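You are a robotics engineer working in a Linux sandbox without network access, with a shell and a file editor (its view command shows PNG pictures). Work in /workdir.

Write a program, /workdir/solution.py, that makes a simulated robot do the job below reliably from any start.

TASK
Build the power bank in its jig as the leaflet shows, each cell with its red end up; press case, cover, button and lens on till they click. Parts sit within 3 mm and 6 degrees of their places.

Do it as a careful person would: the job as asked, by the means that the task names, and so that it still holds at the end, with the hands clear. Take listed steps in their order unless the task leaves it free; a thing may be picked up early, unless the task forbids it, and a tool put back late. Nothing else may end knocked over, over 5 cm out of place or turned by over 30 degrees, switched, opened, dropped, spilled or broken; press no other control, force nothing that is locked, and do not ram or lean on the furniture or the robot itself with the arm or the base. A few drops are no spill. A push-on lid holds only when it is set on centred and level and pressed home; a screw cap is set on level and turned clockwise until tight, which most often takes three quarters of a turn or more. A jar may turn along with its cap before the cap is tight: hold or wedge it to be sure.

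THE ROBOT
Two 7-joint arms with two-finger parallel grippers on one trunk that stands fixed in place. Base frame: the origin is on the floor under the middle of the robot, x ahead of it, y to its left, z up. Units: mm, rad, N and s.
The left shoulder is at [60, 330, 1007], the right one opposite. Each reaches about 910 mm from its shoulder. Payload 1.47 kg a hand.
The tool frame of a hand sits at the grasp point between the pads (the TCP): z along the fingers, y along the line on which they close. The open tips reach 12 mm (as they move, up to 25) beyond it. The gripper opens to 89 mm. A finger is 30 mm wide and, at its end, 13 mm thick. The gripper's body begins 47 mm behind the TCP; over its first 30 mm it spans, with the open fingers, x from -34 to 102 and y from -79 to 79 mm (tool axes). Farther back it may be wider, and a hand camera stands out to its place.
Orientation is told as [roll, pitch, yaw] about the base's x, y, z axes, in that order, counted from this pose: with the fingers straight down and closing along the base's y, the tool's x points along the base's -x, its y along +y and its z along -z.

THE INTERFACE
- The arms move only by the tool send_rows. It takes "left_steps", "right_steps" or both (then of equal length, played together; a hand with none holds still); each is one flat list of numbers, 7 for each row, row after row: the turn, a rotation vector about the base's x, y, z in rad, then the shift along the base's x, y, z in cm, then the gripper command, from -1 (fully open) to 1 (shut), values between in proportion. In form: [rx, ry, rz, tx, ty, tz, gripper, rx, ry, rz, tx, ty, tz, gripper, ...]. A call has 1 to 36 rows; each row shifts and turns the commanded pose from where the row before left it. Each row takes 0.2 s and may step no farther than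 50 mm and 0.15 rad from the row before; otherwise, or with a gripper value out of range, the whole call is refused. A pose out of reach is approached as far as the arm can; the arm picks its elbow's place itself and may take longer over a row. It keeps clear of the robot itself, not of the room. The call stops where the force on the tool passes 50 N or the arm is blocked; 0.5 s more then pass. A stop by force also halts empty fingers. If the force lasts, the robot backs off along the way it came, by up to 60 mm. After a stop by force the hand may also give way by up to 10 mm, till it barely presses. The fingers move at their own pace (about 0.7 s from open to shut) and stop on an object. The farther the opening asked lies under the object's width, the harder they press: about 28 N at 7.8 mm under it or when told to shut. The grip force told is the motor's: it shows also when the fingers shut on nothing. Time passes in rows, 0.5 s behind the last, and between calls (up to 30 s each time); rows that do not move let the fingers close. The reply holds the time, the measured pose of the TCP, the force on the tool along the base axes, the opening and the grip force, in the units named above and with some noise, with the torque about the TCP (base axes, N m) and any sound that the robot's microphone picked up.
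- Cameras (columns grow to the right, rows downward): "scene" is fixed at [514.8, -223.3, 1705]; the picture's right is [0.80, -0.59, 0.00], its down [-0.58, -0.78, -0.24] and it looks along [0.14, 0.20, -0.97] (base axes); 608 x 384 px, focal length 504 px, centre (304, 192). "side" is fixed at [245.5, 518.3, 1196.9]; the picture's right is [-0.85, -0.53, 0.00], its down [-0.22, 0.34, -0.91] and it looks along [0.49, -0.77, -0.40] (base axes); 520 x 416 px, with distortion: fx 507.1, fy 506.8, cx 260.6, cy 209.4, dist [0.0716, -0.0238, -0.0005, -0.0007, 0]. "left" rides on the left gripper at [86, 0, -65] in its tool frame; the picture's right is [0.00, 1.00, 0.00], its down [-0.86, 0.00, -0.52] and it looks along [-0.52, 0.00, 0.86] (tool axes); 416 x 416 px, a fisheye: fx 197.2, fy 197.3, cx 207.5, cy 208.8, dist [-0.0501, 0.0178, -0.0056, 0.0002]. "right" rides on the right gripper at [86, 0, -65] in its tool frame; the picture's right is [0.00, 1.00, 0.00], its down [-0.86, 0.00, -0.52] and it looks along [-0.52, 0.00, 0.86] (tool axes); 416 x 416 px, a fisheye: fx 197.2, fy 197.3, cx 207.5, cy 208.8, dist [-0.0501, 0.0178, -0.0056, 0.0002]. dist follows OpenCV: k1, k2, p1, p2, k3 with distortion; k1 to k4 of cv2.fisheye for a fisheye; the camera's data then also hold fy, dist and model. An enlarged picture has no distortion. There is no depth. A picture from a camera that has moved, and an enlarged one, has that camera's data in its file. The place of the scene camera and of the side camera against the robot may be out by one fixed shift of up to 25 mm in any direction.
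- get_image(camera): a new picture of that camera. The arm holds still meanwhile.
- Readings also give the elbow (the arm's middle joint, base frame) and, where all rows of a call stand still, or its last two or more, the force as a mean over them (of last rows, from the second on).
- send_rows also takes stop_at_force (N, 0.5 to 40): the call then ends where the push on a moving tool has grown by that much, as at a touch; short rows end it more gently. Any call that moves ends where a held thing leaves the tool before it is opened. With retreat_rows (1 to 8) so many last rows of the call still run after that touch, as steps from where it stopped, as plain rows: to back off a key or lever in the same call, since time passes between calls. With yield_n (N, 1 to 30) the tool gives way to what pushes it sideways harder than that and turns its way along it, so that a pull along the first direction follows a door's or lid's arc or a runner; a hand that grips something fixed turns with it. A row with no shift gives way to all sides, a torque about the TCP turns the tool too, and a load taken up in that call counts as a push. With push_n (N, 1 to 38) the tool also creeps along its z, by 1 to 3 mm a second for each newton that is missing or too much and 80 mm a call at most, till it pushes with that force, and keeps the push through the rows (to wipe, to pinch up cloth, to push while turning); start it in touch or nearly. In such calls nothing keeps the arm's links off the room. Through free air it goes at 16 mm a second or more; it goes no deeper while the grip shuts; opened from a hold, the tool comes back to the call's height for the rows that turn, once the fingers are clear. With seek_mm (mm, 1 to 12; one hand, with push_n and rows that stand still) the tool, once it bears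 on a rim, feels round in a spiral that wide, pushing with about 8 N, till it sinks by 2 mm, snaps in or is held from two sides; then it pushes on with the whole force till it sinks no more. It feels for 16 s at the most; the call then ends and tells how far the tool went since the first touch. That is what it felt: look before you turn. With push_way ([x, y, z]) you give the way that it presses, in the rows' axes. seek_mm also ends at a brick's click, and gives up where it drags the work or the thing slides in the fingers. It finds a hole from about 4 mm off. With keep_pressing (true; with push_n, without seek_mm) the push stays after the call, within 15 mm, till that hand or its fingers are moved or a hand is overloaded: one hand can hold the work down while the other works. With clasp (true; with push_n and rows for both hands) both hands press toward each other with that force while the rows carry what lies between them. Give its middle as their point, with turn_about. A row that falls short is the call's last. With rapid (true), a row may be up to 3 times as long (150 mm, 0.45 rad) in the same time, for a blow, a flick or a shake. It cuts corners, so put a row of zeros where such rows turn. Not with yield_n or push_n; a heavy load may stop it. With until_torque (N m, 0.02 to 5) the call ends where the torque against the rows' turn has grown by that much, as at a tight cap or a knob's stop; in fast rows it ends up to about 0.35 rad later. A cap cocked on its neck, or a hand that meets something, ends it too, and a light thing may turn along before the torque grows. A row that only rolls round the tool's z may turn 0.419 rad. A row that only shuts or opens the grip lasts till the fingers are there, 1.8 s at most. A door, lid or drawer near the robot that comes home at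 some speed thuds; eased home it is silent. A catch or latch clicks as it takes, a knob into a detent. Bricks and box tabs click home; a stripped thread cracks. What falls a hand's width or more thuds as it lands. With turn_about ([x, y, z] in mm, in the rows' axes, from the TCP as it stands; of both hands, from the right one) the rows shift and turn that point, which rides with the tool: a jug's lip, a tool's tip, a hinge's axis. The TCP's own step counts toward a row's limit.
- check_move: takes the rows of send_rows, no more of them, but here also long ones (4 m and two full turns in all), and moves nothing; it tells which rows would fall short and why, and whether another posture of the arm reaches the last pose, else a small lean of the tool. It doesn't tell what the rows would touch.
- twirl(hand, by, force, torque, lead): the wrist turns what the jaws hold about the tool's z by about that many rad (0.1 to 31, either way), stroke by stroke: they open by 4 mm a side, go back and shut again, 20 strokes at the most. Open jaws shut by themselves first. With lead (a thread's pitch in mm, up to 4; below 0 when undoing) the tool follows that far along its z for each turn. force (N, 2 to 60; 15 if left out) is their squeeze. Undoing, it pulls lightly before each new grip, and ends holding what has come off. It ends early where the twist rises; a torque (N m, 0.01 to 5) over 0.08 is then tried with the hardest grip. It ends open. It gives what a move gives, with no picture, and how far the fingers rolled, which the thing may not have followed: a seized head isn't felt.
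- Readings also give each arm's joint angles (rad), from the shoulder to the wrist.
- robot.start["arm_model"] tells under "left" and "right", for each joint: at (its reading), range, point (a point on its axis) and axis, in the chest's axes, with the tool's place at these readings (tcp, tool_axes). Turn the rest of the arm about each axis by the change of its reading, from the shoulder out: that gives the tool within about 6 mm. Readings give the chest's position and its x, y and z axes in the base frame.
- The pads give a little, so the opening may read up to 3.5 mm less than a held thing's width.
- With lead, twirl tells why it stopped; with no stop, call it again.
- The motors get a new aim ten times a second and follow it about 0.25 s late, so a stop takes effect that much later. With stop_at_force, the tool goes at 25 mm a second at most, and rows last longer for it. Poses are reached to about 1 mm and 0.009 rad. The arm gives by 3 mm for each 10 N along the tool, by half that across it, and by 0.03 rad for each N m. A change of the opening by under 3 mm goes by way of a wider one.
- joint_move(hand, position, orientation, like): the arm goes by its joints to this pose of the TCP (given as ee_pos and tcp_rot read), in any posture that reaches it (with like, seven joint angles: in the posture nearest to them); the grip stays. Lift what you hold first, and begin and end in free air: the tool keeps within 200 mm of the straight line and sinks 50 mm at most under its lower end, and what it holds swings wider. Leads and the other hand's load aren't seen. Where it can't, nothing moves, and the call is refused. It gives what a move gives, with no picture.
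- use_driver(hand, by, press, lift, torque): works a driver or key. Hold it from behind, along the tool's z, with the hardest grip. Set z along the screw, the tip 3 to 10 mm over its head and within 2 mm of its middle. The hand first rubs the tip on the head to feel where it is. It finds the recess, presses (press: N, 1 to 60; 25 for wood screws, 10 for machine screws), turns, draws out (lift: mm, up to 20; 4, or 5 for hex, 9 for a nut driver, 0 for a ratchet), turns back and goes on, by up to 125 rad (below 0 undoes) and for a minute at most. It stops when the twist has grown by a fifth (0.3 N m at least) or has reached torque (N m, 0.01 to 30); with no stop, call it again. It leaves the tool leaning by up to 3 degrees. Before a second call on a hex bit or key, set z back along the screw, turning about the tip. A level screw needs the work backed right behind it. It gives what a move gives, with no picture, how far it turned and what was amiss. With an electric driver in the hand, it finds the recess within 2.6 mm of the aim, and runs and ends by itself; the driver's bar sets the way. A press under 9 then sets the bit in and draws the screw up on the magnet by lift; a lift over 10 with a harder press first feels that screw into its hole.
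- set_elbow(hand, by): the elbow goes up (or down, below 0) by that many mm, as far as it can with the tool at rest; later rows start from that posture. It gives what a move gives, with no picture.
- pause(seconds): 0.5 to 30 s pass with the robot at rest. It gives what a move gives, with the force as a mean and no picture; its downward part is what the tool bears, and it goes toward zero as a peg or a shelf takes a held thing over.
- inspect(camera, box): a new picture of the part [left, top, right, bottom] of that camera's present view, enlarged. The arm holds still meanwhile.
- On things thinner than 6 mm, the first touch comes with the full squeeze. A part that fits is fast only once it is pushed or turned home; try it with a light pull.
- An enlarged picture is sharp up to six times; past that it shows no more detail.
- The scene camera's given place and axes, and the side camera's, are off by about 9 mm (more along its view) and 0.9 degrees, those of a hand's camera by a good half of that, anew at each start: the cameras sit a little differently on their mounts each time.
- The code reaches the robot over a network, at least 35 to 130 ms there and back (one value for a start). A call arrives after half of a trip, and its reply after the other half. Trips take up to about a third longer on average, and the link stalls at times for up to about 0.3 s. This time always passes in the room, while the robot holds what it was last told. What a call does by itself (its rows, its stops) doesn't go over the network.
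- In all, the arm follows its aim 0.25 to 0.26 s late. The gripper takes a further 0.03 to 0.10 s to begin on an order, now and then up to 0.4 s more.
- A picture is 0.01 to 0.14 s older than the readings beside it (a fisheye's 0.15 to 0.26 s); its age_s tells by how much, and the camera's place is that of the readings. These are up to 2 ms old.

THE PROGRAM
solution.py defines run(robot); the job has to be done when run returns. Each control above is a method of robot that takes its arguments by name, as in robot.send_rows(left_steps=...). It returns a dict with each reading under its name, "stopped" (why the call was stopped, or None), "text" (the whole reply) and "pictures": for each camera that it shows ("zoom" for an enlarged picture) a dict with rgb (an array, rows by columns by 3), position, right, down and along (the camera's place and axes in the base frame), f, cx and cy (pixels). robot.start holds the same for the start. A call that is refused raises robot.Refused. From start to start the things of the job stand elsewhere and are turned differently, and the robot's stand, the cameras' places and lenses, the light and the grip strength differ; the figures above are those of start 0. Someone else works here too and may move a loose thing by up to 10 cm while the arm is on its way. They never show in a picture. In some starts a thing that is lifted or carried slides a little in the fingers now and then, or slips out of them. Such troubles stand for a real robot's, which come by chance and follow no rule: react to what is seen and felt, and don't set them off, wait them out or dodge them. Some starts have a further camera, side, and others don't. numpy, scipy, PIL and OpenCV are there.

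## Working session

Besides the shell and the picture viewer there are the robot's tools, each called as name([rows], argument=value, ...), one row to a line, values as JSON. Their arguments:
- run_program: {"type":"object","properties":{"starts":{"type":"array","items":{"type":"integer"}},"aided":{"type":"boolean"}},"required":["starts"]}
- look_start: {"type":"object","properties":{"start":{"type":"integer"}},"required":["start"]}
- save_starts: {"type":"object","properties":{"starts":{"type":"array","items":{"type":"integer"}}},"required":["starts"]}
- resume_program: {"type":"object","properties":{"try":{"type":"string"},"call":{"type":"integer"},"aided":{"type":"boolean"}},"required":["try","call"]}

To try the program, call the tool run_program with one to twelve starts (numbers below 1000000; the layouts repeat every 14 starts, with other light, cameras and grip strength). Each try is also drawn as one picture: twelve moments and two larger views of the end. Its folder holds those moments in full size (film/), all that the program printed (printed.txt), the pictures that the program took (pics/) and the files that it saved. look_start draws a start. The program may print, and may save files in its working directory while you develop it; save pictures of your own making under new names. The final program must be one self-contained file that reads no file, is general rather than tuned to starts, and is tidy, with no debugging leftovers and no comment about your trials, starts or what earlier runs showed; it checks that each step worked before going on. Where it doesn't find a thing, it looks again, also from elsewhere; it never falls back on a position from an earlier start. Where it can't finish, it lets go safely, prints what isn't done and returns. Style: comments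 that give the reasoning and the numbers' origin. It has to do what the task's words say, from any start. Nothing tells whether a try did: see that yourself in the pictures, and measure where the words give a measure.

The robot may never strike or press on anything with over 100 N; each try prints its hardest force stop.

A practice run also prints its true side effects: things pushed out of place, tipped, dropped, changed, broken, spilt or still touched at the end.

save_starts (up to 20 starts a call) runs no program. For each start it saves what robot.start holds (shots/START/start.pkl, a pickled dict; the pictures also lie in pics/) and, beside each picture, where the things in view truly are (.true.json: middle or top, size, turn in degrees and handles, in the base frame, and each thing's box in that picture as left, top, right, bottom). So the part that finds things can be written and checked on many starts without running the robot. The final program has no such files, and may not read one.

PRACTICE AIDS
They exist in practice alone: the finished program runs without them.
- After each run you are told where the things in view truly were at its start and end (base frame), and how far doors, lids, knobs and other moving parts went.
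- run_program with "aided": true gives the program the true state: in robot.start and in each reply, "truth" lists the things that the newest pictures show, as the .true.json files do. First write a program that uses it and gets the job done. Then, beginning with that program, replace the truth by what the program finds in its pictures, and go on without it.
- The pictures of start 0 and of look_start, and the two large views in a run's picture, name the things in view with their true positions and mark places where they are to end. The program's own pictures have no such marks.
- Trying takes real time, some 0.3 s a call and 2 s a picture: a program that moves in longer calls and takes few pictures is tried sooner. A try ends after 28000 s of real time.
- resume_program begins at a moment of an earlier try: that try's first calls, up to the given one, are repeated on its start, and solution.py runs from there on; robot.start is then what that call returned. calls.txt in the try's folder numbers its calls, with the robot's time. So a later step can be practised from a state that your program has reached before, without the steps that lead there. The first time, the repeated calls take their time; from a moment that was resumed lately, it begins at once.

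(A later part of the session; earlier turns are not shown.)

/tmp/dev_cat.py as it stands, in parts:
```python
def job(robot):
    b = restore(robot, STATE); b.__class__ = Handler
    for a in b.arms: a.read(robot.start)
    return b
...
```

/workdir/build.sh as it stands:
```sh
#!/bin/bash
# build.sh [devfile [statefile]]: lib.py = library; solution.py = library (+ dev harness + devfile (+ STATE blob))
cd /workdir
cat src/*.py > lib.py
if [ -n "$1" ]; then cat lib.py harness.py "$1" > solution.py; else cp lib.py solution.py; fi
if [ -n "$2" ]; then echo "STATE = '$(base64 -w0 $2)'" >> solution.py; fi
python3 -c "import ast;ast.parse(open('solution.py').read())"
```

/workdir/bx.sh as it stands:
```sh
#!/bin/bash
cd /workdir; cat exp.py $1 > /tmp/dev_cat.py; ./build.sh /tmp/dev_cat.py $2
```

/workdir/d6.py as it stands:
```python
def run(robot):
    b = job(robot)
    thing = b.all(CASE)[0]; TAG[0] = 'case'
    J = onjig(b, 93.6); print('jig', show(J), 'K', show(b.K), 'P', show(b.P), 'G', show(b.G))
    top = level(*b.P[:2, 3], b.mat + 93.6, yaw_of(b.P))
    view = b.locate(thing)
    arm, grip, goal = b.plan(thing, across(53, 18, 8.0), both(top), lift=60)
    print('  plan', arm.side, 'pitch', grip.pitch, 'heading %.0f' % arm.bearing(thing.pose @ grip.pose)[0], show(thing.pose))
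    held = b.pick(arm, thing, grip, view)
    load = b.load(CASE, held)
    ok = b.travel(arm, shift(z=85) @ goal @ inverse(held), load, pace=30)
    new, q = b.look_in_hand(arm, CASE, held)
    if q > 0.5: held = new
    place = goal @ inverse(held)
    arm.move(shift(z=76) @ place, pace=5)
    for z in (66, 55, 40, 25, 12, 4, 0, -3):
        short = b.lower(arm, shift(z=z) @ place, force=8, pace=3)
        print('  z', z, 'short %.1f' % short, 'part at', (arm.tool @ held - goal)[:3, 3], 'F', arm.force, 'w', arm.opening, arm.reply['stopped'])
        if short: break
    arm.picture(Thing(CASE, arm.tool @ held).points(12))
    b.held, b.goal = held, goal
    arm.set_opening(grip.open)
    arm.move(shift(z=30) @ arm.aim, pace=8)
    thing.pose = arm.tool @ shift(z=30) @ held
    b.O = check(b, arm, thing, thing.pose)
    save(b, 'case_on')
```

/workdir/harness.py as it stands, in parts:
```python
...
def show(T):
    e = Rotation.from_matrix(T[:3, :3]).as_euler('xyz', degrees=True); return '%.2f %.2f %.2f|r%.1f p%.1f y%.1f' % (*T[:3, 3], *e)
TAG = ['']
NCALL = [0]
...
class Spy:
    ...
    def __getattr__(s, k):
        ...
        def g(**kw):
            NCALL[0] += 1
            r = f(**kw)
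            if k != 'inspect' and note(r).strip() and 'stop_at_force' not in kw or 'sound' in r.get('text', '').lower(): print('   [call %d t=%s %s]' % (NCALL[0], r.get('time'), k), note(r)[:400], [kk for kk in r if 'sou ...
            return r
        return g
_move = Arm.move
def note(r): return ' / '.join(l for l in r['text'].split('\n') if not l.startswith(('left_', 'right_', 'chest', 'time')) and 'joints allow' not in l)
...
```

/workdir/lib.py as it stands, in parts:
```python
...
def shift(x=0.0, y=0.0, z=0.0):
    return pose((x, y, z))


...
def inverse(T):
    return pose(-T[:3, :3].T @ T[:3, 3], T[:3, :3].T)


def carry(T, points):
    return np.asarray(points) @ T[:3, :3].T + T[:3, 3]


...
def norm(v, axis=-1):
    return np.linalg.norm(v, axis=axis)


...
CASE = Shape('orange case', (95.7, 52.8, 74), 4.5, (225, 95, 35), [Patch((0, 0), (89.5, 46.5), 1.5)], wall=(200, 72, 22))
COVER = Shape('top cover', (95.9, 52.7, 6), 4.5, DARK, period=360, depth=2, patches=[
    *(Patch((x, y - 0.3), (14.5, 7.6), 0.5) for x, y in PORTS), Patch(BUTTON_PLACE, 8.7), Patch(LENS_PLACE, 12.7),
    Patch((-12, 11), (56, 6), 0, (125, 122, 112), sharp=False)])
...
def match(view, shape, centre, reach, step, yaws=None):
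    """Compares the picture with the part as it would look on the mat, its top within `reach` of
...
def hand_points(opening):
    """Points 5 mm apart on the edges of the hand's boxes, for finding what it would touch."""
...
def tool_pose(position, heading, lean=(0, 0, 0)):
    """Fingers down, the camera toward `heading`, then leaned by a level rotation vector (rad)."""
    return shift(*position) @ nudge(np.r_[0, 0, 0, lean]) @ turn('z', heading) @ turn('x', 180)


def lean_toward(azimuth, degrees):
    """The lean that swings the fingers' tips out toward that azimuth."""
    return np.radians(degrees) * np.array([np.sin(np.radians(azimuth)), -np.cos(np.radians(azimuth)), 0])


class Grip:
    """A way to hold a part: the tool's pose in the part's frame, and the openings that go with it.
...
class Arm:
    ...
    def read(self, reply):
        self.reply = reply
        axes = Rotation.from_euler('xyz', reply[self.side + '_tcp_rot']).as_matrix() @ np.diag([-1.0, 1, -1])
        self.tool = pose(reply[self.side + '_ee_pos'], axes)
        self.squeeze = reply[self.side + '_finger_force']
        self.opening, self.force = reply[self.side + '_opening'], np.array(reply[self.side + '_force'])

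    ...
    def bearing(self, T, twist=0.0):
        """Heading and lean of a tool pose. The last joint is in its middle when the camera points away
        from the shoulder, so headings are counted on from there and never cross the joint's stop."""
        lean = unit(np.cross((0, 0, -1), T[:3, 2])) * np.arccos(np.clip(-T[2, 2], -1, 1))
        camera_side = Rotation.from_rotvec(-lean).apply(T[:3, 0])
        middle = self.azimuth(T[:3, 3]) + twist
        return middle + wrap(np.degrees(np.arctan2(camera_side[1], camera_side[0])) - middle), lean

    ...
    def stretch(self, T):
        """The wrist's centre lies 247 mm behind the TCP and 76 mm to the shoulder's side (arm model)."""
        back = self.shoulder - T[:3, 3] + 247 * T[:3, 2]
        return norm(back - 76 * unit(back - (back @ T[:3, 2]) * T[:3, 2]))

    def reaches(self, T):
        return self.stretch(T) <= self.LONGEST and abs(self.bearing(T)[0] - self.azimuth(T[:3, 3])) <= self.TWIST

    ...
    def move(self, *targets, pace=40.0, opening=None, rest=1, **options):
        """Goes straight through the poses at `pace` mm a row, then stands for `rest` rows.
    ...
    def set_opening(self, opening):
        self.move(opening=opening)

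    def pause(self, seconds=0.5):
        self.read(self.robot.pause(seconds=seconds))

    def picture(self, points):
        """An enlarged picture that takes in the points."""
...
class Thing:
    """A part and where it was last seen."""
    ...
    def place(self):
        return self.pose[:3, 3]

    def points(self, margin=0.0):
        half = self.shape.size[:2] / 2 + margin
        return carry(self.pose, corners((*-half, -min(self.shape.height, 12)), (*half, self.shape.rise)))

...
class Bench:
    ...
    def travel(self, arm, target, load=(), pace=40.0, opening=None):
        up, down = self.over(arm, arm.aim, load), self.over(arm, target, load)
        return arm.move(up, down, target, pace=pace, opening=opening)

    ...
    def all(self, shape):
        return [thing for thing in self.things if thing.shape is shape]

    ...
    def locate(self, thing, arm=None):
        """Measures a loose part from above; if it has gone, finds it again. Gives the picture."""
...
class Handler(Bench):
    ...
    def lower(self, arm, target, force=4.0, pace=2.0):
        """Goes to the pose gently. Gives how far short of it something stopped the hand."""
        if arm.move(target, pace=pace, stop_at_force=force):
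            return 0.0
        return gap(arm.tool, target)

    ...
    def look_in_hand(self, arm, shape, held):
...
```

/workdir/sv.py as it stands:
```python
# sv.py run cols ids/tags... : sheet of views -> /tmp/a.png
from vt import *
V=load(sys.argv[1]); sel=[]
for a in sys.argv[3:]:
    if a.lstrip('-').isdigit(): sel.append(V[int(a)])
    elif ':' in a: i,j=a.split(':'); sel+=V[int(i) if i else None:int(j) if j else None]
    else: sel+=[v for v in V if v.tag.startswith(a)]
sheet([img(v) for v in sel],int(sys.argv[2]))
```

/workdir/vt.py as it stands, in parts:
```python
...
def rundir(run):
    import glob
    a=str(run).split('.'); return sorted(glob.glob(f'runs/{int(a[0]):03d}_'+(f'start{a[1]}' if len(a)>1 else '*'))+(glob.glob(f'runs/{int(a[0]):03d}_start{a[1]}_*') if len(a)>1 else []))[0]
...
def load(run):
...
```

View /tmp/a.png

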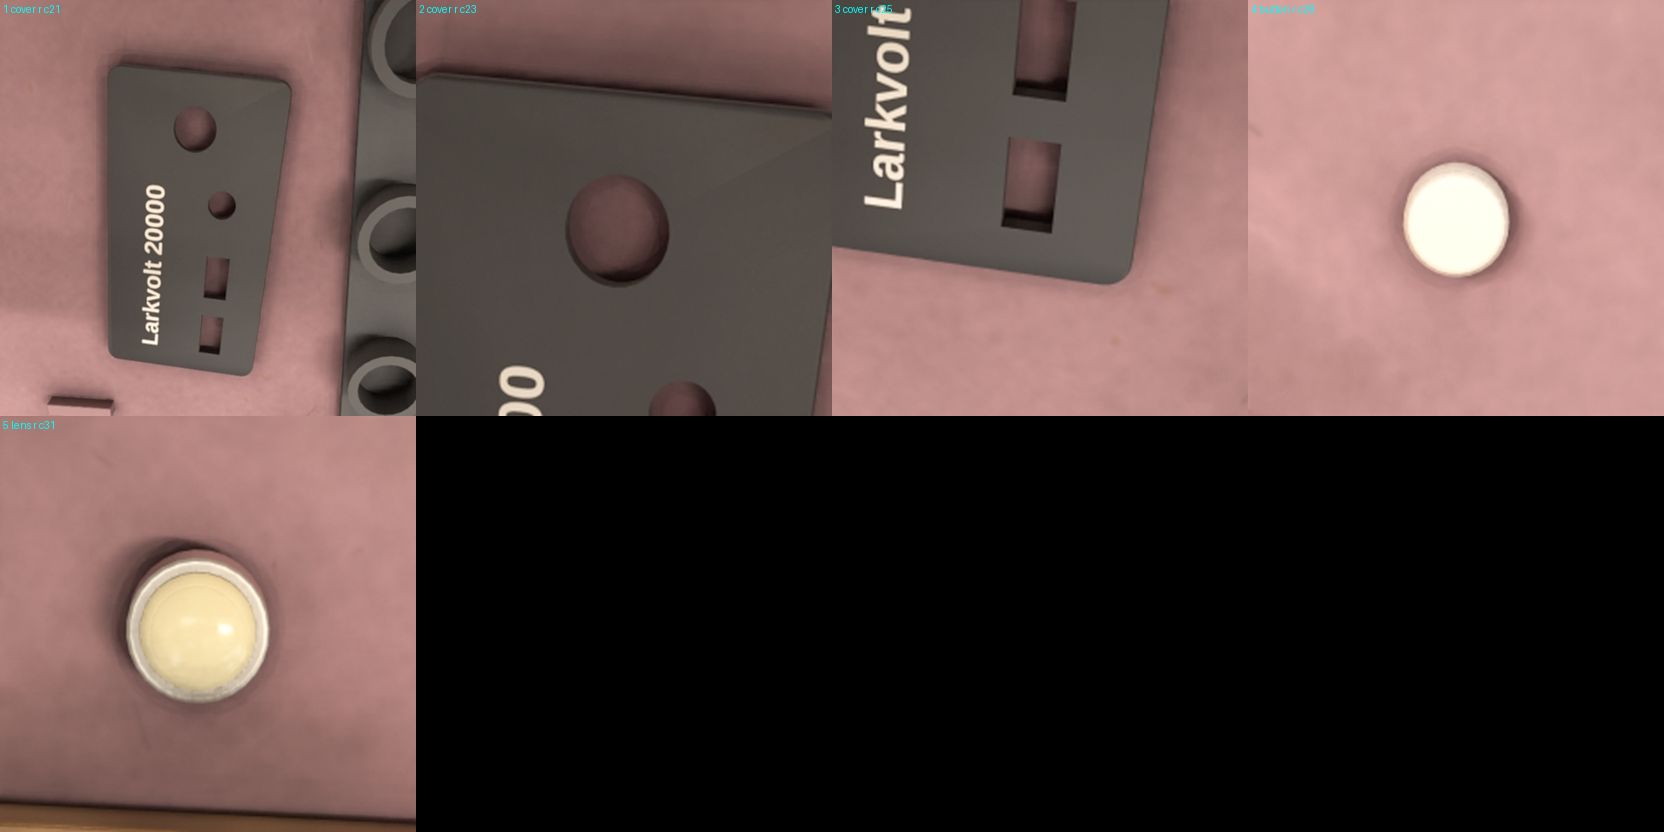

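```bash
cd /workdir && python3 - <<'EOF'
p='harness.py'; s=open(p).read()
a=s.index("            if k != 'inspect' and note(r)"); b=s.index("            return r\n",a)
s=s[:a]+"""            n = ' / '.join(l for l in note(r).split(' / ') if 'as much as was asked' not in l)
            if k != 'inspect' and n.strip(): print('   [call %d t=%s %s]' % (NCALL[0], r.get('time'), k), n[:300], {kk: r[kk] for kk in r if not kk.startswith(('left', 'right', 'chest', 'time', 'text', 'stopped', 'pictures', 'truth'))})
"""+s[b:]
open(p,'w').write(s)
p='d6.py'; s=open(p).read()
s=s.replace("(66, 55, 40, 25, 12, 4, 0, -3)","(60, 12, 4)")
s=s.replace("    arm.picture(Thing(CASE, arm.tool @ held).points(12))\n","""    for f in (3, 6, 10, 15, 20, 26, 32, 38):
        arm.move(rest=8, push_n=f)
        print(f, (arm.tool @ held - goal)[:3, 3], arm.force, arm.opening, arm.reply.get('right_mean force'), arm.reply['time'])
""")
open(p,'w').write(s)
EOF
./bx.sh d6.py runs/016_start0/state_board.pkl
```

```text
(no output)
```

resume_program(try="016_start0", call=376)

```text
start 0: the program ran to its end; ended at 663 s after 31 calls; force stops 0; side effects: none; picture: runs/020_start0/film.png
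truly, at the start (base frame, mm): blue contact plate middle [573.0, 61.0, 745.0], turned -84.0 degrees; grey cell spacer middle [593.0, -289.0, 748.0], turned -92.0 degrees; round cell middle [707.0, -58.0, 773.0], turned -87.0 degrees; round cell middle [710.0, -108.0, 773.0], turned -87.0 degrees; round cell middle [712.0, -157.0, 773.0], turned -87.0 degrees; round cell middle [715.0, -207.0, 773.0], turned -87.0 degrees; round cell middle [659.0, -60.0, 773.0], turned -87.0 degrees; round cell middle [662.0, -110.0, 773.0], turned -87.0 degrees; round cell middle [665.0, -160.0, 773.0], turned -87.0 degrees; round cell middle [667.0, -210.0, 773.0], turned -87.0 degrees; black cell spacer middle [672.0, 61.0, 747.0], turned -107.0 degrees; red contact plate middle [663.0, -306.0, 745.0], turned -85.0 degrees; insulating plate middle [743.0, 60.0, 745.0], turned -90.0 degrees; power board middle [825.0, 23.0, 742.0], turned -112.0 degrees; orange case middle [738.0, -300.0, 774.0], turned -94.0 degrees; top cover middle [777.0, -152.0, 740.0], turned -95.0 degrees
truly, at the end (base frame, mm): grey cell spacer middle [592.0, -118.0, 761.0], turned -90.0 degrees; round cell middle [604.0, -86.0, 783.0], turned -85.0 degrees; round cell middle [582.0, -86.0, 783.0], turned -87.0 degrees; round cell middle [582.0, -108.0, 783.0], turned -87.0 degrees; round cell middle [582.0, -129.0, 783.0], turned -82.0 degrees; round cell middle [582.0, -151.0, 783.0], turned -79.0 degrees; black cell spacer middle [593.0, -118.0, 815.0], turned -91.0 degrees; red contact plate middle [593.0, -118.0, 817.0], turned -91.0 degrees; insulating plate middle [593.0, -118.0, 819.0], turned -91.0 degrees; power board middle [593.0, -118.0, 825.0], turned -91.0 degrees; orange case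 middle [592.0, -118.0, 794.0], turned -91.0 degrees; top cover middle [777.0, -152.0, 740.0], turned -95.0 degrees; white push button middle [601.0, -16.0, 741.0], turned -74.0 degrees; torch lens middle [598.0, -207.0, 742.0], turned -84.0 degrees; power bank foot middle [592.0, -118.0, 751.0], turned -90.0 degrees; cell rack middle [687.0, -134.0, 746.0], turned -87.0 degrees
jig 591.66 -118.05 830.63|r0.0 p0.0 y-90.0 K 592.21 -117.85 816.68|r0.0 p0.0 y-90.5 P 592.24 -117.68 821.92|r0.4 p0.7 y-91.3 G 591.95 -117.23 772.87|r-0.5 p0.7 y90.2
  plan right pitch 0 heading -94 738.39 -300.28 811.16|r0.0 p-0.0 y86.4
  remeasure True [0.   0.02 0.13]
  lowered: short 0.0 err [ 0.61 -0.03 -1.64]
  closed 52.9 27.4 [-0.1  0.2 -0.2]
  lifted True 52.9 27.3 None
  in hand q 0.98 [-0.5  -0.57  0.3 ] [-0.18  0.22 -0.14]
  z 60 short 0.0 part at [ 0.99  0.29 60.26] F [ 0.4 -0.3 -0.7] w 52.9 None
  z 12 short 0.0 part at [ 0.11 -0.22 12.77] F [-0.3  0.  -0.1] w 52.9 None
  z 4 short 0.0 part at [ 0.01 -0.32  4.77] F [-0.1 -0.4 -0.4] w 52.9 None
3 [ 0.2  -0.32  1.87] [-1.3 -1.1  2.3] 52.9 [-1.12, -0.65, 1.89] 641.7
   [call 20 t=643.9 send_rows] heard: snap {'heard': 'snap'}
6 [-0.   -0.82  0.77] [-2.1 -0.9  4.4] 52.9 [-2.76, -1.56, 4.74] 643.9
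10 [ 0.09 -0.72  0.67] [-5.3 -3.2  9.9] 52.9 [-5.0, -2.6, 9.15] 646.0
15 [ 0.19 -0.72  0.67] [-8.  -3.4 15.3] 52.9 [-7.75, -3.59, 14.05] 648.2
20 [ 0.29 -0.72  0.57] [-10.7  -5.1  19.5] 52.9 [-10.47, -4.65, 18.9] 650.3
26 [ 0.5  -0.5   0.06] [-12.7  -5.5  25.7] 52.9 [-13.32, -5.58, 24.62] 652.5
32 [  0.4    1.4  -10.54] [-13.   -3.3  26.6] 52.9 [-14.06, -4.36, 26.43] 654.6
38 [  0.2    3.51 -34.24] [-12.8  -1.3  25.1] 52.9 [-14.16, -2.36, 27.13] 656.8
   !! move fell short right [ 592.6 -113.7  828.4] [  0.7  -3.9 -15.2] None 
  check q 0.09 [ 0.78 -0.07  0.39] [-0.03  0.61 -0.16] z over mat 44.6
### state case_on after call 31 t 663.1
```

```bash
cd /workdir
cat > d9.py <<'EOF'

def run(robot):
    b = job(robot); arm = b.right
    thing = b.all(COVER)[0]; TAG[0] = 'cover'
    for name, x, y in (('plain', -25.8, 3), ('slot', -25.8, -10.3), ('lens', 26.0, 0)):
        view = b.locate(thing); print(name, show(thing.pose))
        if name == 'lens': grip = Grip((-9.95, 0, 0), 90, 30, 76.1, 2.3, 3, room=1.75)
        else: grip = Grip(((x + 48) / 2, y, 0), 90, 30, 48 - x, 2.3, 3, room=4)
        T = thing.pose @ grip.pose
        print('reach', arm.reaches(T), arm.stretch(T), arm.bearing(T))
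        b.travel(arm, shift(z=8) @ T, opening=grip.open)
        short = b.lower(arm, shift(z=-3) @ T, force=2.5, pace=0.7)
        lowest = carry(arm.tool, hand_points(round(arm.opening)))[:, 2].min()
        print(' short', short, 'err', (arm.tool - T)[:3, 3], 'sharp corner under top', thing.place[2] - lowest, arm.force, arm.opening)
        arm.picture(thing.points(8))
        if name != 'plain':
            arm.move(shift(z=0.8) @ arm.aim)
            arm.set_opening(grip.shut); print(' closed', arm.opening, arm.squeeze, arm.force)
            held = inverse(arm.tool) @ thing.pose
            start = arm.aim
            arm.move(shift(z=12) @ arm.aim, pace=4); print(' lifted', arm.opening, arm.squeeze)
            arm.pause(3); print(' later', arm.opening, arm.squeeze)
            b.look_in_hand(arm, COVER, held)
            b.lower(arm, start, force=3, pace=2)
            arm.set_opening(grip.open)
        arm.move(shift(z=15) @ arm.aim, pace=4)
EOF
./bx.sh d9.py runs/018_start0/state_case.pkl
```

```text
(no output)
```

resume_program(try="018_start0", call=424)

```text
start 0: the program ran to its end; ended at 736 s after 40 calls; force stops 0; side effects: none; picture: runs/021_start0/film.png
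truly, at the start (base frame, mm): blue contact plate middle [573.0, 61.0, 745.0], turned -84.0 degrees; grey cell spacer middle [593.0, -289.0, 748.0], turned -92.0 degrees; round cell middle [707.0, -58.0, 773.0], turned -87.0 degrees; round cell middle [710.0, -108.0, 773.0], turned -87.0 degrees; round cell middle [712.0, -157.0, 773.0], turned -87.0 degrees; round cell middle [715.0, -207.0, 773.0], turned -87.0 degrees; round cell middle [659.0, -60.0, 773.0], turned -87.0 degrees; round cell middle [662.0, -110.0, 773.0], turned -87.0 degrees; round cell middle [665.0, -160.0, 773.0], turned -87.0 degrees; round cell middle [667.0, -210.0, 773.0], turned -87.0 degrees; black cell spacer middle [672.0, 61.0, 747.0], turned -107.0 degrees; red contact plate middle [663.0, -306.0, 745.0], turned -85.0 degrees; insulating plate middle [743.0, 60.0, 745.0], turned -90.0 degrees; power board middle [825.0, 23.0, 742.0], turned -112.0 degrees; orange case middle [738.0, -300.0, 774.0], turned -94.0 degrees; top cover middle [777.0, -152.0, 740.0], turned -95.0 degrees
truly, at the end (base frame, mm): power board middle [592.0, -117.0, 825.0], turned -91.0 degrees; orange case middle [592.0, -118.0, 794.0], turned -92.0 degrees; top cover middle [779.0, -155.0, 740.0], turned -96.0 degrees; white push button middle [601.0, -16.0, 741.0], turned -74.0 degrees; cell rack middle [687.0, -134.0, 746.0], turned -87.0 degrees; power bank foot middle [592.0, -118.0, 751.0], turned -90.0 degrees; leaflet middle [1044.0, -139.0, 868.0], turned -97.0 degrees; smartphone frame middle [635.0, 372.0, 755.0], turned -90.0 degrees; loudspeaker middle [630.0, 464.0, 745.0], turned -90.0 degrees; lower inner cover middle [585.0, 237.0, 744.0], turned -90.0 degrees; main camera middle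 [690.0, 467.0, 747.0], turned -90.0 degrees; blue back shell middle [715.0, 237.0, 743.0], turned -90.0 degrees; upper inner cover middle [780.0, 387.0, 744.0], turned -90.0 degrees
plain 777.15 -152.18 743.12|r0.1 p-0.2 y-95.2
reach True 561.8715139851613 (np.float64(-5.115746035106303), array([-0.05, -0.52, -0.  ]))
   !! move fell short right [ 782.78 -163.75  772.19] [ 1.92 -2.65 -3.59] None 
 short 0.0 err [-0.88  1.45 -0.59] sharp corner under top 0.7474942518542775 [-0.6 -0.5  0.6] 81.7
slot 776.84 -152.14 743.21|r-0.0 p-0.1 y-95.2
reach True 549.366011466719 (np.float64(-5.209917049508661), array([-0.05, -0.52, -0.  ]))
 short 0.0 err [ 1.15 -0.14 -3.75] sharp corner under top 3.717919433601196 [ 0.  -0.7  1.2] 81.7
 closed 73.5 8.1 [-1.6  0.2  3.7]
 lifted 73.5 7.9
 later 73.5 7.8
  in hand q 0.90 [-0.97  1.7  -0.6 ] [ 0.65 -0.51 -0.4 ]
lens 778.96 -152.57 743.23|r-0.0 p-0.1 y-96.1
reach True 569.688961297624 (np.float64(-6.090803726423793), array([-0.06, -0.52, -0.  ]))
 short 0.0 err [ 0.26  0.98 -2.04] sharp corner under top 3.682157550458669 [ 0.1  0.3 -0.2] 79.1
 closed 74.7 3.6 [ 0.1 -0.1  0.7]
 lifted 74.7 2.8
 later 74.7 3.3
  in hand q 0.96 [-0.15  0.01 -0.  ] [ 1.49 -0.32  0.34]
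```

```bash
cd /workdir && python3 sv.py 21 4 1:2 3:5 6:
```

```text
(no output)
```

View /tmp/a.png

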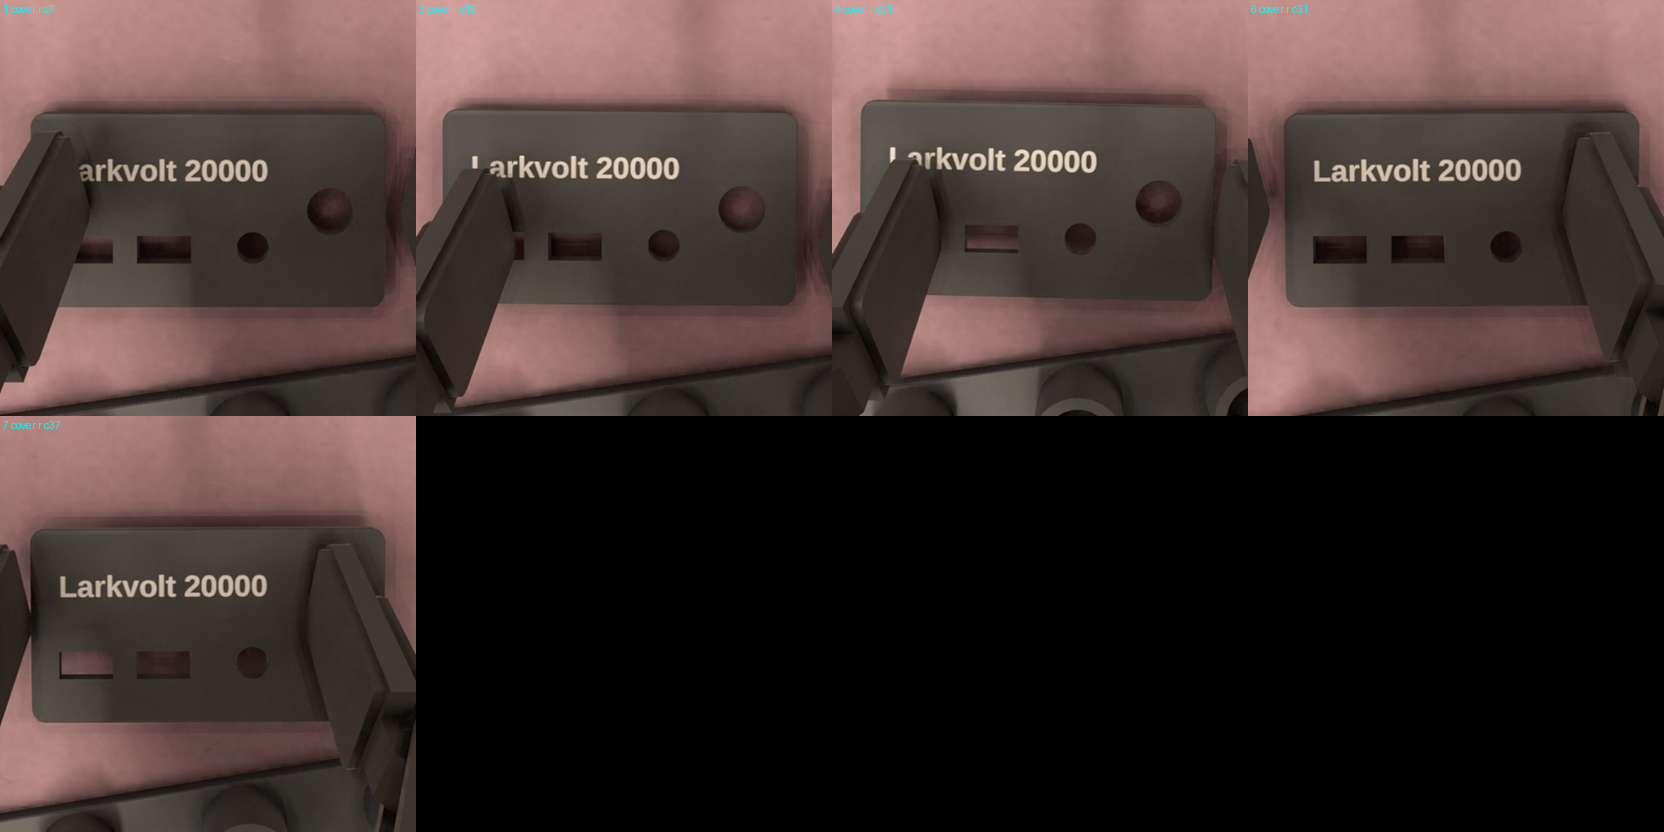

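```bash
cd /workdir
cat > t9.py <<'EOF'
from vt import *
import re
rows=[]
for run in ('11.0','11.10',12,13,15,16,17,18,20,21):
    d=rundir(run); V={v.call:v for v in load(run)}
    for l in open(d+'/moves.txt'):
        m=re.match(r'(\d+) \S+ (\w+) to \[(.*?)\] err \[(.*?)\].*str (\d+) q \[(.*?)\] (\{.*\})',l)
        c=int(m[1]); to=np.array(m[3].split(),float); e=np.array(m[4].split(),float); q=np.array(m[6].split(','),float)
        if c+2 in V and norm(e)<8:
            e2=V[c+2].tool[:3,3]-to; rows.append((norm(e2-e),run,c,e,e2,q))
rows.sort(key=lambda r:-r[0])
for r in rows[:10]: print('%.2f'%r[0],*r[1:])
print(len(rows),np.percentile([r[0] for r in rows],[50,75,90]), np.std([r[4] for r in rows if norm(r[4])<4],axis=0))
for r in sorted(rows,key=lambda r:-norm(r[4]))[:12]: print('%.2f'%r[0],*r[1:])
EOF
python3 t9.py; head -5 runs/021_start0/moves.txt | cut -c1-220
```

```text
0.93 15 83 [-1.19  0.47 -1.72] [-1.29  0.67 -0.82] [ 0.21  0.85  0.09  1.15 -0.08  1.14 -0.23]
0.88 15 125 [1.08 0.32 0.46] [0.88 0.62 1.26] [ 0.02  0.59  0.5   1.62 -0.32  1.01 -2.  ]
0.83 15 145 [ 0.29  1.86 -2.98] [ 0.69  1.66 -2.28] [ 0.22  0.91  0.29  1.24 -0.28  1.03 -1.32]
0.80 13 19 [-0.27  0.82 -0.04] [ 0.53  0.82 -0.04] [ 2.74 -0.96 -2.11  1.42 -0.84  1.24  0.72]
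0.73 12 24 [ 1.29  0.96 -1.27] [ 1.19  1.16 -1.97] [ 2.23 -0.41 -2.05  2.11 -0.52  0.81  1.16]
0.71 15 101 [-0.06  0.17 -1.25] [ 0.04  0.17 -0.55] [ 0.32  0.92  0.02  1.03 -0.02  1.19  0.34]
0.64 16 5 [ 2.   -0.64  0.34] [ 2.2  -0.74  0.94] [-0.    0.65  0.04  1.75 -0.03  0.66 -0.03]
0.58 15 35 [-0.    0.6   0.71] [0.   0.9  1.21] [ 0.09  0.74  0.37  1.38 -0.28  1.07 -1.59]
0.58 11.0 80 [-0.45 -0.52 -0.08] [-0.75 -0.92  0.22] [ 2.91 -0.92 -2.34  1.25 -0.72  1.06  0.76]
0.58 12 4 [ 0.06  1.53 -0.05] [0.06 1.23 0.45] [ 1.09  0.76 -0.72  1.74  0.62  0.89  1.77]
165 [0.22 0.3  0.42] [0.91 0.84 0.92]
0.10 17 23 [-0.12 -0.73  3.95] [-0.22 -0.73  3.95] [ 0.6   0.5  -0.26  1.78  0.15  0.88  1.87]
0.22 16 2 [-3.2   1.58 -1.49] [-3.2   1.38 -1.39] [ 0.25  0.52 -0.2   1.62  0.11  1.01  1.47]
0.14 18 26 [ 1.77 -0.74 -3.17] [ 1.87 -0.64 -3.17] [ 0.12  0.7   0.48  1.4  -0.34  1.11 -1.62]
0.14 16 25 [2.47 1.49 1.9 ] [2.37 1.59 1.9 ] [ 0.28  0.92  0.13  0.95 -0.11  1.18 -0.93]
0.14 17 28 [-0.29 -0.07 -3.23] [-0.29 -0.17 -3.13] [ 0.64  0.47 -0.25  1.63  0.13  1.06  1.95]
0.17 12 43 [-2.69  1.44 -0.37] [-2.59  1.54 -0.47] [ 2.49 -0.89 -1.84  1.75 -0.91  1.25 -0.69]
0.30 11.10 61 [ 0.29  0.79 -2.83] [ 0.09  0.59 -2.93] [ 0.78  0.79 -0.97  1.49  0.83  0.9  -0.45]
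0.10 21 5 [-0.88  1.45  2.41] [-0.98  1.45  2.41] [ 0.36  0.94 -0.15  1.45 -0.25  0.28  0.61]
0.22 16 57 [ 1.6  -2.37  0.47] [ 1.6  -2.47  0.27] [ 1.16  0.59 -0.47  1.71 -0.23  0.53  0.97]
0.83 15 145 [ 0.29  1.86 -2.98] [ 0.69  1.66 -2.28] [ 0.22  0.91  0.29  1.24 -0.28  1.03 -1.32]
0.22 11.0 65 [-0.89 -2.69 -0.24] [-0.89 -2.59 -0.04] [ 0.67  1.07 -0.56  0.87  0.56  0.97  0.88]
0.73 12 24 [ 1.29  0.96 -1.27] [ 1.19  1.16 -1.97] [ 2.23 -0.41 -2.05  2.11 -0.52  0.81  1.16]
1 676.2 right to [ 761.27 -128.24  877.89] err [-2.07  1.14  0.01] rot 0.37 w 44.0 F [ 0.   0.  -1.2] str 620 q [0.405, 0.916, -0.229, 0.995, 0.201, 1.08, 1.794] {'pace': 40.0, 'opening': None} None
4 682.2 right to [ 782.78 -163.75  772.19] err [ 1.92 -2.65 -3.59] rot 0.05 w 81.7 F [-0.4 -1.4  0.6] str 561 q [0.349, 0.932, -0.148, 1.44, -0.251, 0.295, 0.602] {'pace': 40.0, 'opening': 81.8} None
5 685.4 right to [ 782.78 -163.75  761.19] err [-0.88  1.45  2.41] rot 0.04 w 81.7 F [-0.6 -0.5  0.6] str 562 q [0.36, 0.937, -0.155, 1.447, -0.253, 0.283, 0.614] {'pace': 0.7, 'stop_at_force': 2.5} None
8 688.0 right to [ 782.08 -162.59  778.12] err [0.02 0.19 1.08] rot 0.09 w 81.7 F [-0.3 -0.6  0. ] str 560 q [0.358, 0.904, -0.15, 1.456, -0.251, 0.305, 0.604] {'pace': 4} None
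9 690.6 right to [ 733.82 -153.56  869.21] err [ 1.18  0.36 -0.11] rot 0.26 w 81.7 F [-0.6  0.1  0.6] str 586 q [0.222, 0.754, 0.052, 1.288, -0.049, 0.922, 0.37] {'pace': 40.0, 'opening': None} None
```

```bash
cd /workdir && cat > d10.py <<'EOF'

def run(robot):
    b = job(robot); arm = b.right
    A = tool_pose((700, -200, b.mat + 150), 10, lean_toward(0, 10))
    b.travel(arm, A)
    for k in range(4): arm.move(shift(z=k % 2 * 3) @ A)
    rng = np.random.default_rng(1)
    def go(T, **kw):
        arm.move(T, **kw); arm.aim = T
        return (arm.tool - T)[:3, 3]
    np.set_printoptions(precision=1, suppress=True, linewidth=200, formatter={'float': lambda v: '%5.1f' % v})
    for k in range(12):
        p = (rng.uniform(540, 700), rng.uniform(-330, -50), b.mat + rng.uniform(150, 220))
        T = tool_pose(p, 10 + (rng.uniform(-110, 110) if k % 2 else 0), lean_toward(0, 10))
        e0 = go(T)
        print(e0, '|', go(A), go(shift(z=-3) @ A, pace=3), go(shift(z=-6) @ A, pace=3), go(shift(z=-16) @ A, pace=2), go(A, pace=10))
EOF
./bx.sh d10.py runs/018_start0/state_case.pkl
```

```text
(no output)
```

resume_program(try="018_start0", call=424)

```text
start 0: the program ran to its end; ended at 786 s after 77 calls; force stops 0; side effects: none; picture: runs/022_start0/film.png
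truly, at the start (base frame, mm): blue contact plate middle [573.0, 61.0, 745.0], turned -84.0 degrees; grey cell spacer middle [593.0, -289.0, 748.0], turned -92.0 degrees; round cell middle [707.0, -58.0, 773.0], turned -87.0 degrees; round cell middle [710.0, -108.0, 773.0], turned -87.0 degrees; round cell middle [712.0, -157.0, 773.0], turned -87.0 degrees; round cell middle [715.0, -207.0, 773.0], turned -87.0 degrees; round cell middle [659.0, -60.0, 773.0], turned -87.0 degrees; round cell middle [662.0, -110.0, 773.0], turned -87.0 degrees; round cell middle [665.0, -160.0, 773.0], turned -87.0 degrees; round cell middle [667.0, -210.0, 773.0], turned -87.0 degrees; black cell spacer middle [672.0, 61.0, 747.0], turned -107.0 degrees; red contact plate middle [663.0, -306.0, 745.0], turned -85.0 degrees; insulating plate middle [743.0, 60.0, 745.0], turned -90.0 degrees; power board middle [825.0, 23.0, 742.0], turned -112.0 degrees; orange case middle [738.0, -300.0, 774.0], turned -94.0 degrees; top cover middle [777.0, -152.0, 740.0], turned -95.0 degrees
truly, at the end (base frame, mm): black cell spacer middle [592.0, -118.0, 815.0], turned -91.0 degrees; insulating plate middle [592.0, -118.0, 819.0], turned -91.0 degrees; power board middle [592.0, -117.0, 825.0], turned -91.0 degrees; orange case middle [592.0, -118.0, 794.0], turned -92.0 degrees; top cover middle [777.0, -152.0, 740.0], turned -95.0 degrees; white push button middle [601.0, -16.0, 741.0], turned -74.0 degrees; torch lens middle [598.0, -207.0, 742.0], turned -84.0 degrees; cell rack middle [687.0, -134.0, 746.0], turned -87.0 degrees; power bank foot middle [592.0, -118.0, 751.0], turned -90.0 degrees; smartphone frame middle [635.0, 372.0, 755.0], turned -90.0 degrees; loudspeaker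 middle [630.0, 464.0, 745.0], turned -90.0 degrees; lower inner cover middle [585.0, 237.0, 744.0], turned -90.0 degrees; leaflet middle [1044.0, -139.0, 868.0], turned -97.0 degrees; main camera middle [690.0, 467.0, 747.0], turned -90.0 degrees; blue back shell middle [715.0, 237.0, 743.0], turned -90.0 degrees; upper inner cover middle [780.0, 387.0, 744.0], turned -90.0 degrees
[  0.0  -1.3   1.4] | [  1.2  -1.1   1.1] [  0.6  -1.5   1.0] [  0.8  -1.4   1.2] [  0.2  -0.4   1.7] [  0.2  -0.8   1.2]
[  0.1  -0.5   1.7] | [ -0.2  -0.7   0.7] [ -0.4  -0.8   0.4] [ -0.1  -0.7   0.5] [ -0.4  -1.1   1.3] [  0.4  -1.1   0.7]
[ -1.1  -1.0   1.5] | [  1.6  -2.5  -0.0] [  1.2  -1.7   0.3] [  1.0  -1.9   1.1] [ -0.1  -1.1   0.6] [  0.1  -1.0   0.6]
[  0.4  -0.6   0.4] | [  0.3  -0.1   0.9] [ -0.1   0.2   0.8] [ -0.3  -0.7   0.6] [  0.0  -0.5   0.8] [  0.0  -0.6   1.3]
[  1.4  -1.2   1.7] | [ -2.1  -1.0   0.9] [ -1.4  -0.1   1.4] [ -0.9  -0.3   1.3] [ -0.4  -0.8   1.6] [  0.2  -0.2   2.1]
[  0.6  -1.3   1.6] | [  0.9  -0.4   0.7] [  1.4  -0.5   0.6] [  1.1  -0.5   0.4] [  0.1  -1.2   0.1] [  0.0  -1.2   1.1]
[ -1.1   1.2  -1.0] | [  1.1  -1.9   2.2] [  0.9  -2.1   1.9] [  0.1  -1.5   2.0] [  0.3  -1.2   0.6] [  0.4  -1.9   0.3]
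[ -0.9  -0.1   1.5] | [ -0.6   0.1   0.8] [  0.2  -0.3   0.4] [  0.1  -0.2   1.3] [  0.6  -1.4   0.6] [  0.8  -1.1   1.2]
[ -1.6  -1.6   1.5] | [  1.0   0.5   2.1] [  0.1  -0.1   1.9] [  0.5   0.1   1.5] [  0.7  -0.9   1.3] [ -0.1  -0.6   1.5]
[  1.9  -1.0   0.5] | [ -0.7  -1.7   0.1] [  0.0  -0.7   0.4] [ -0.1  -0.8   0.9] [ -0.7  -0.3   0.5] [ -0.1   0.0   1.2]
[  1.6   0.0   2.1] | [  0.0  -1.7   1.6] [  0.0  -1.7   1.4] [ -0.2  -1.3   1.5] [  0.4  -0.4   0.5] [ -0.2  -1.2   0.6]
[ -1.6  -1.4   0.8] | [  0.6  -2.3   1.2] [  0.4  -1.7   1.4] [  0.4  -0.5   1.5] [  0.3  -0.4   0.7] [ -0.1  -0.7   1.0]
```

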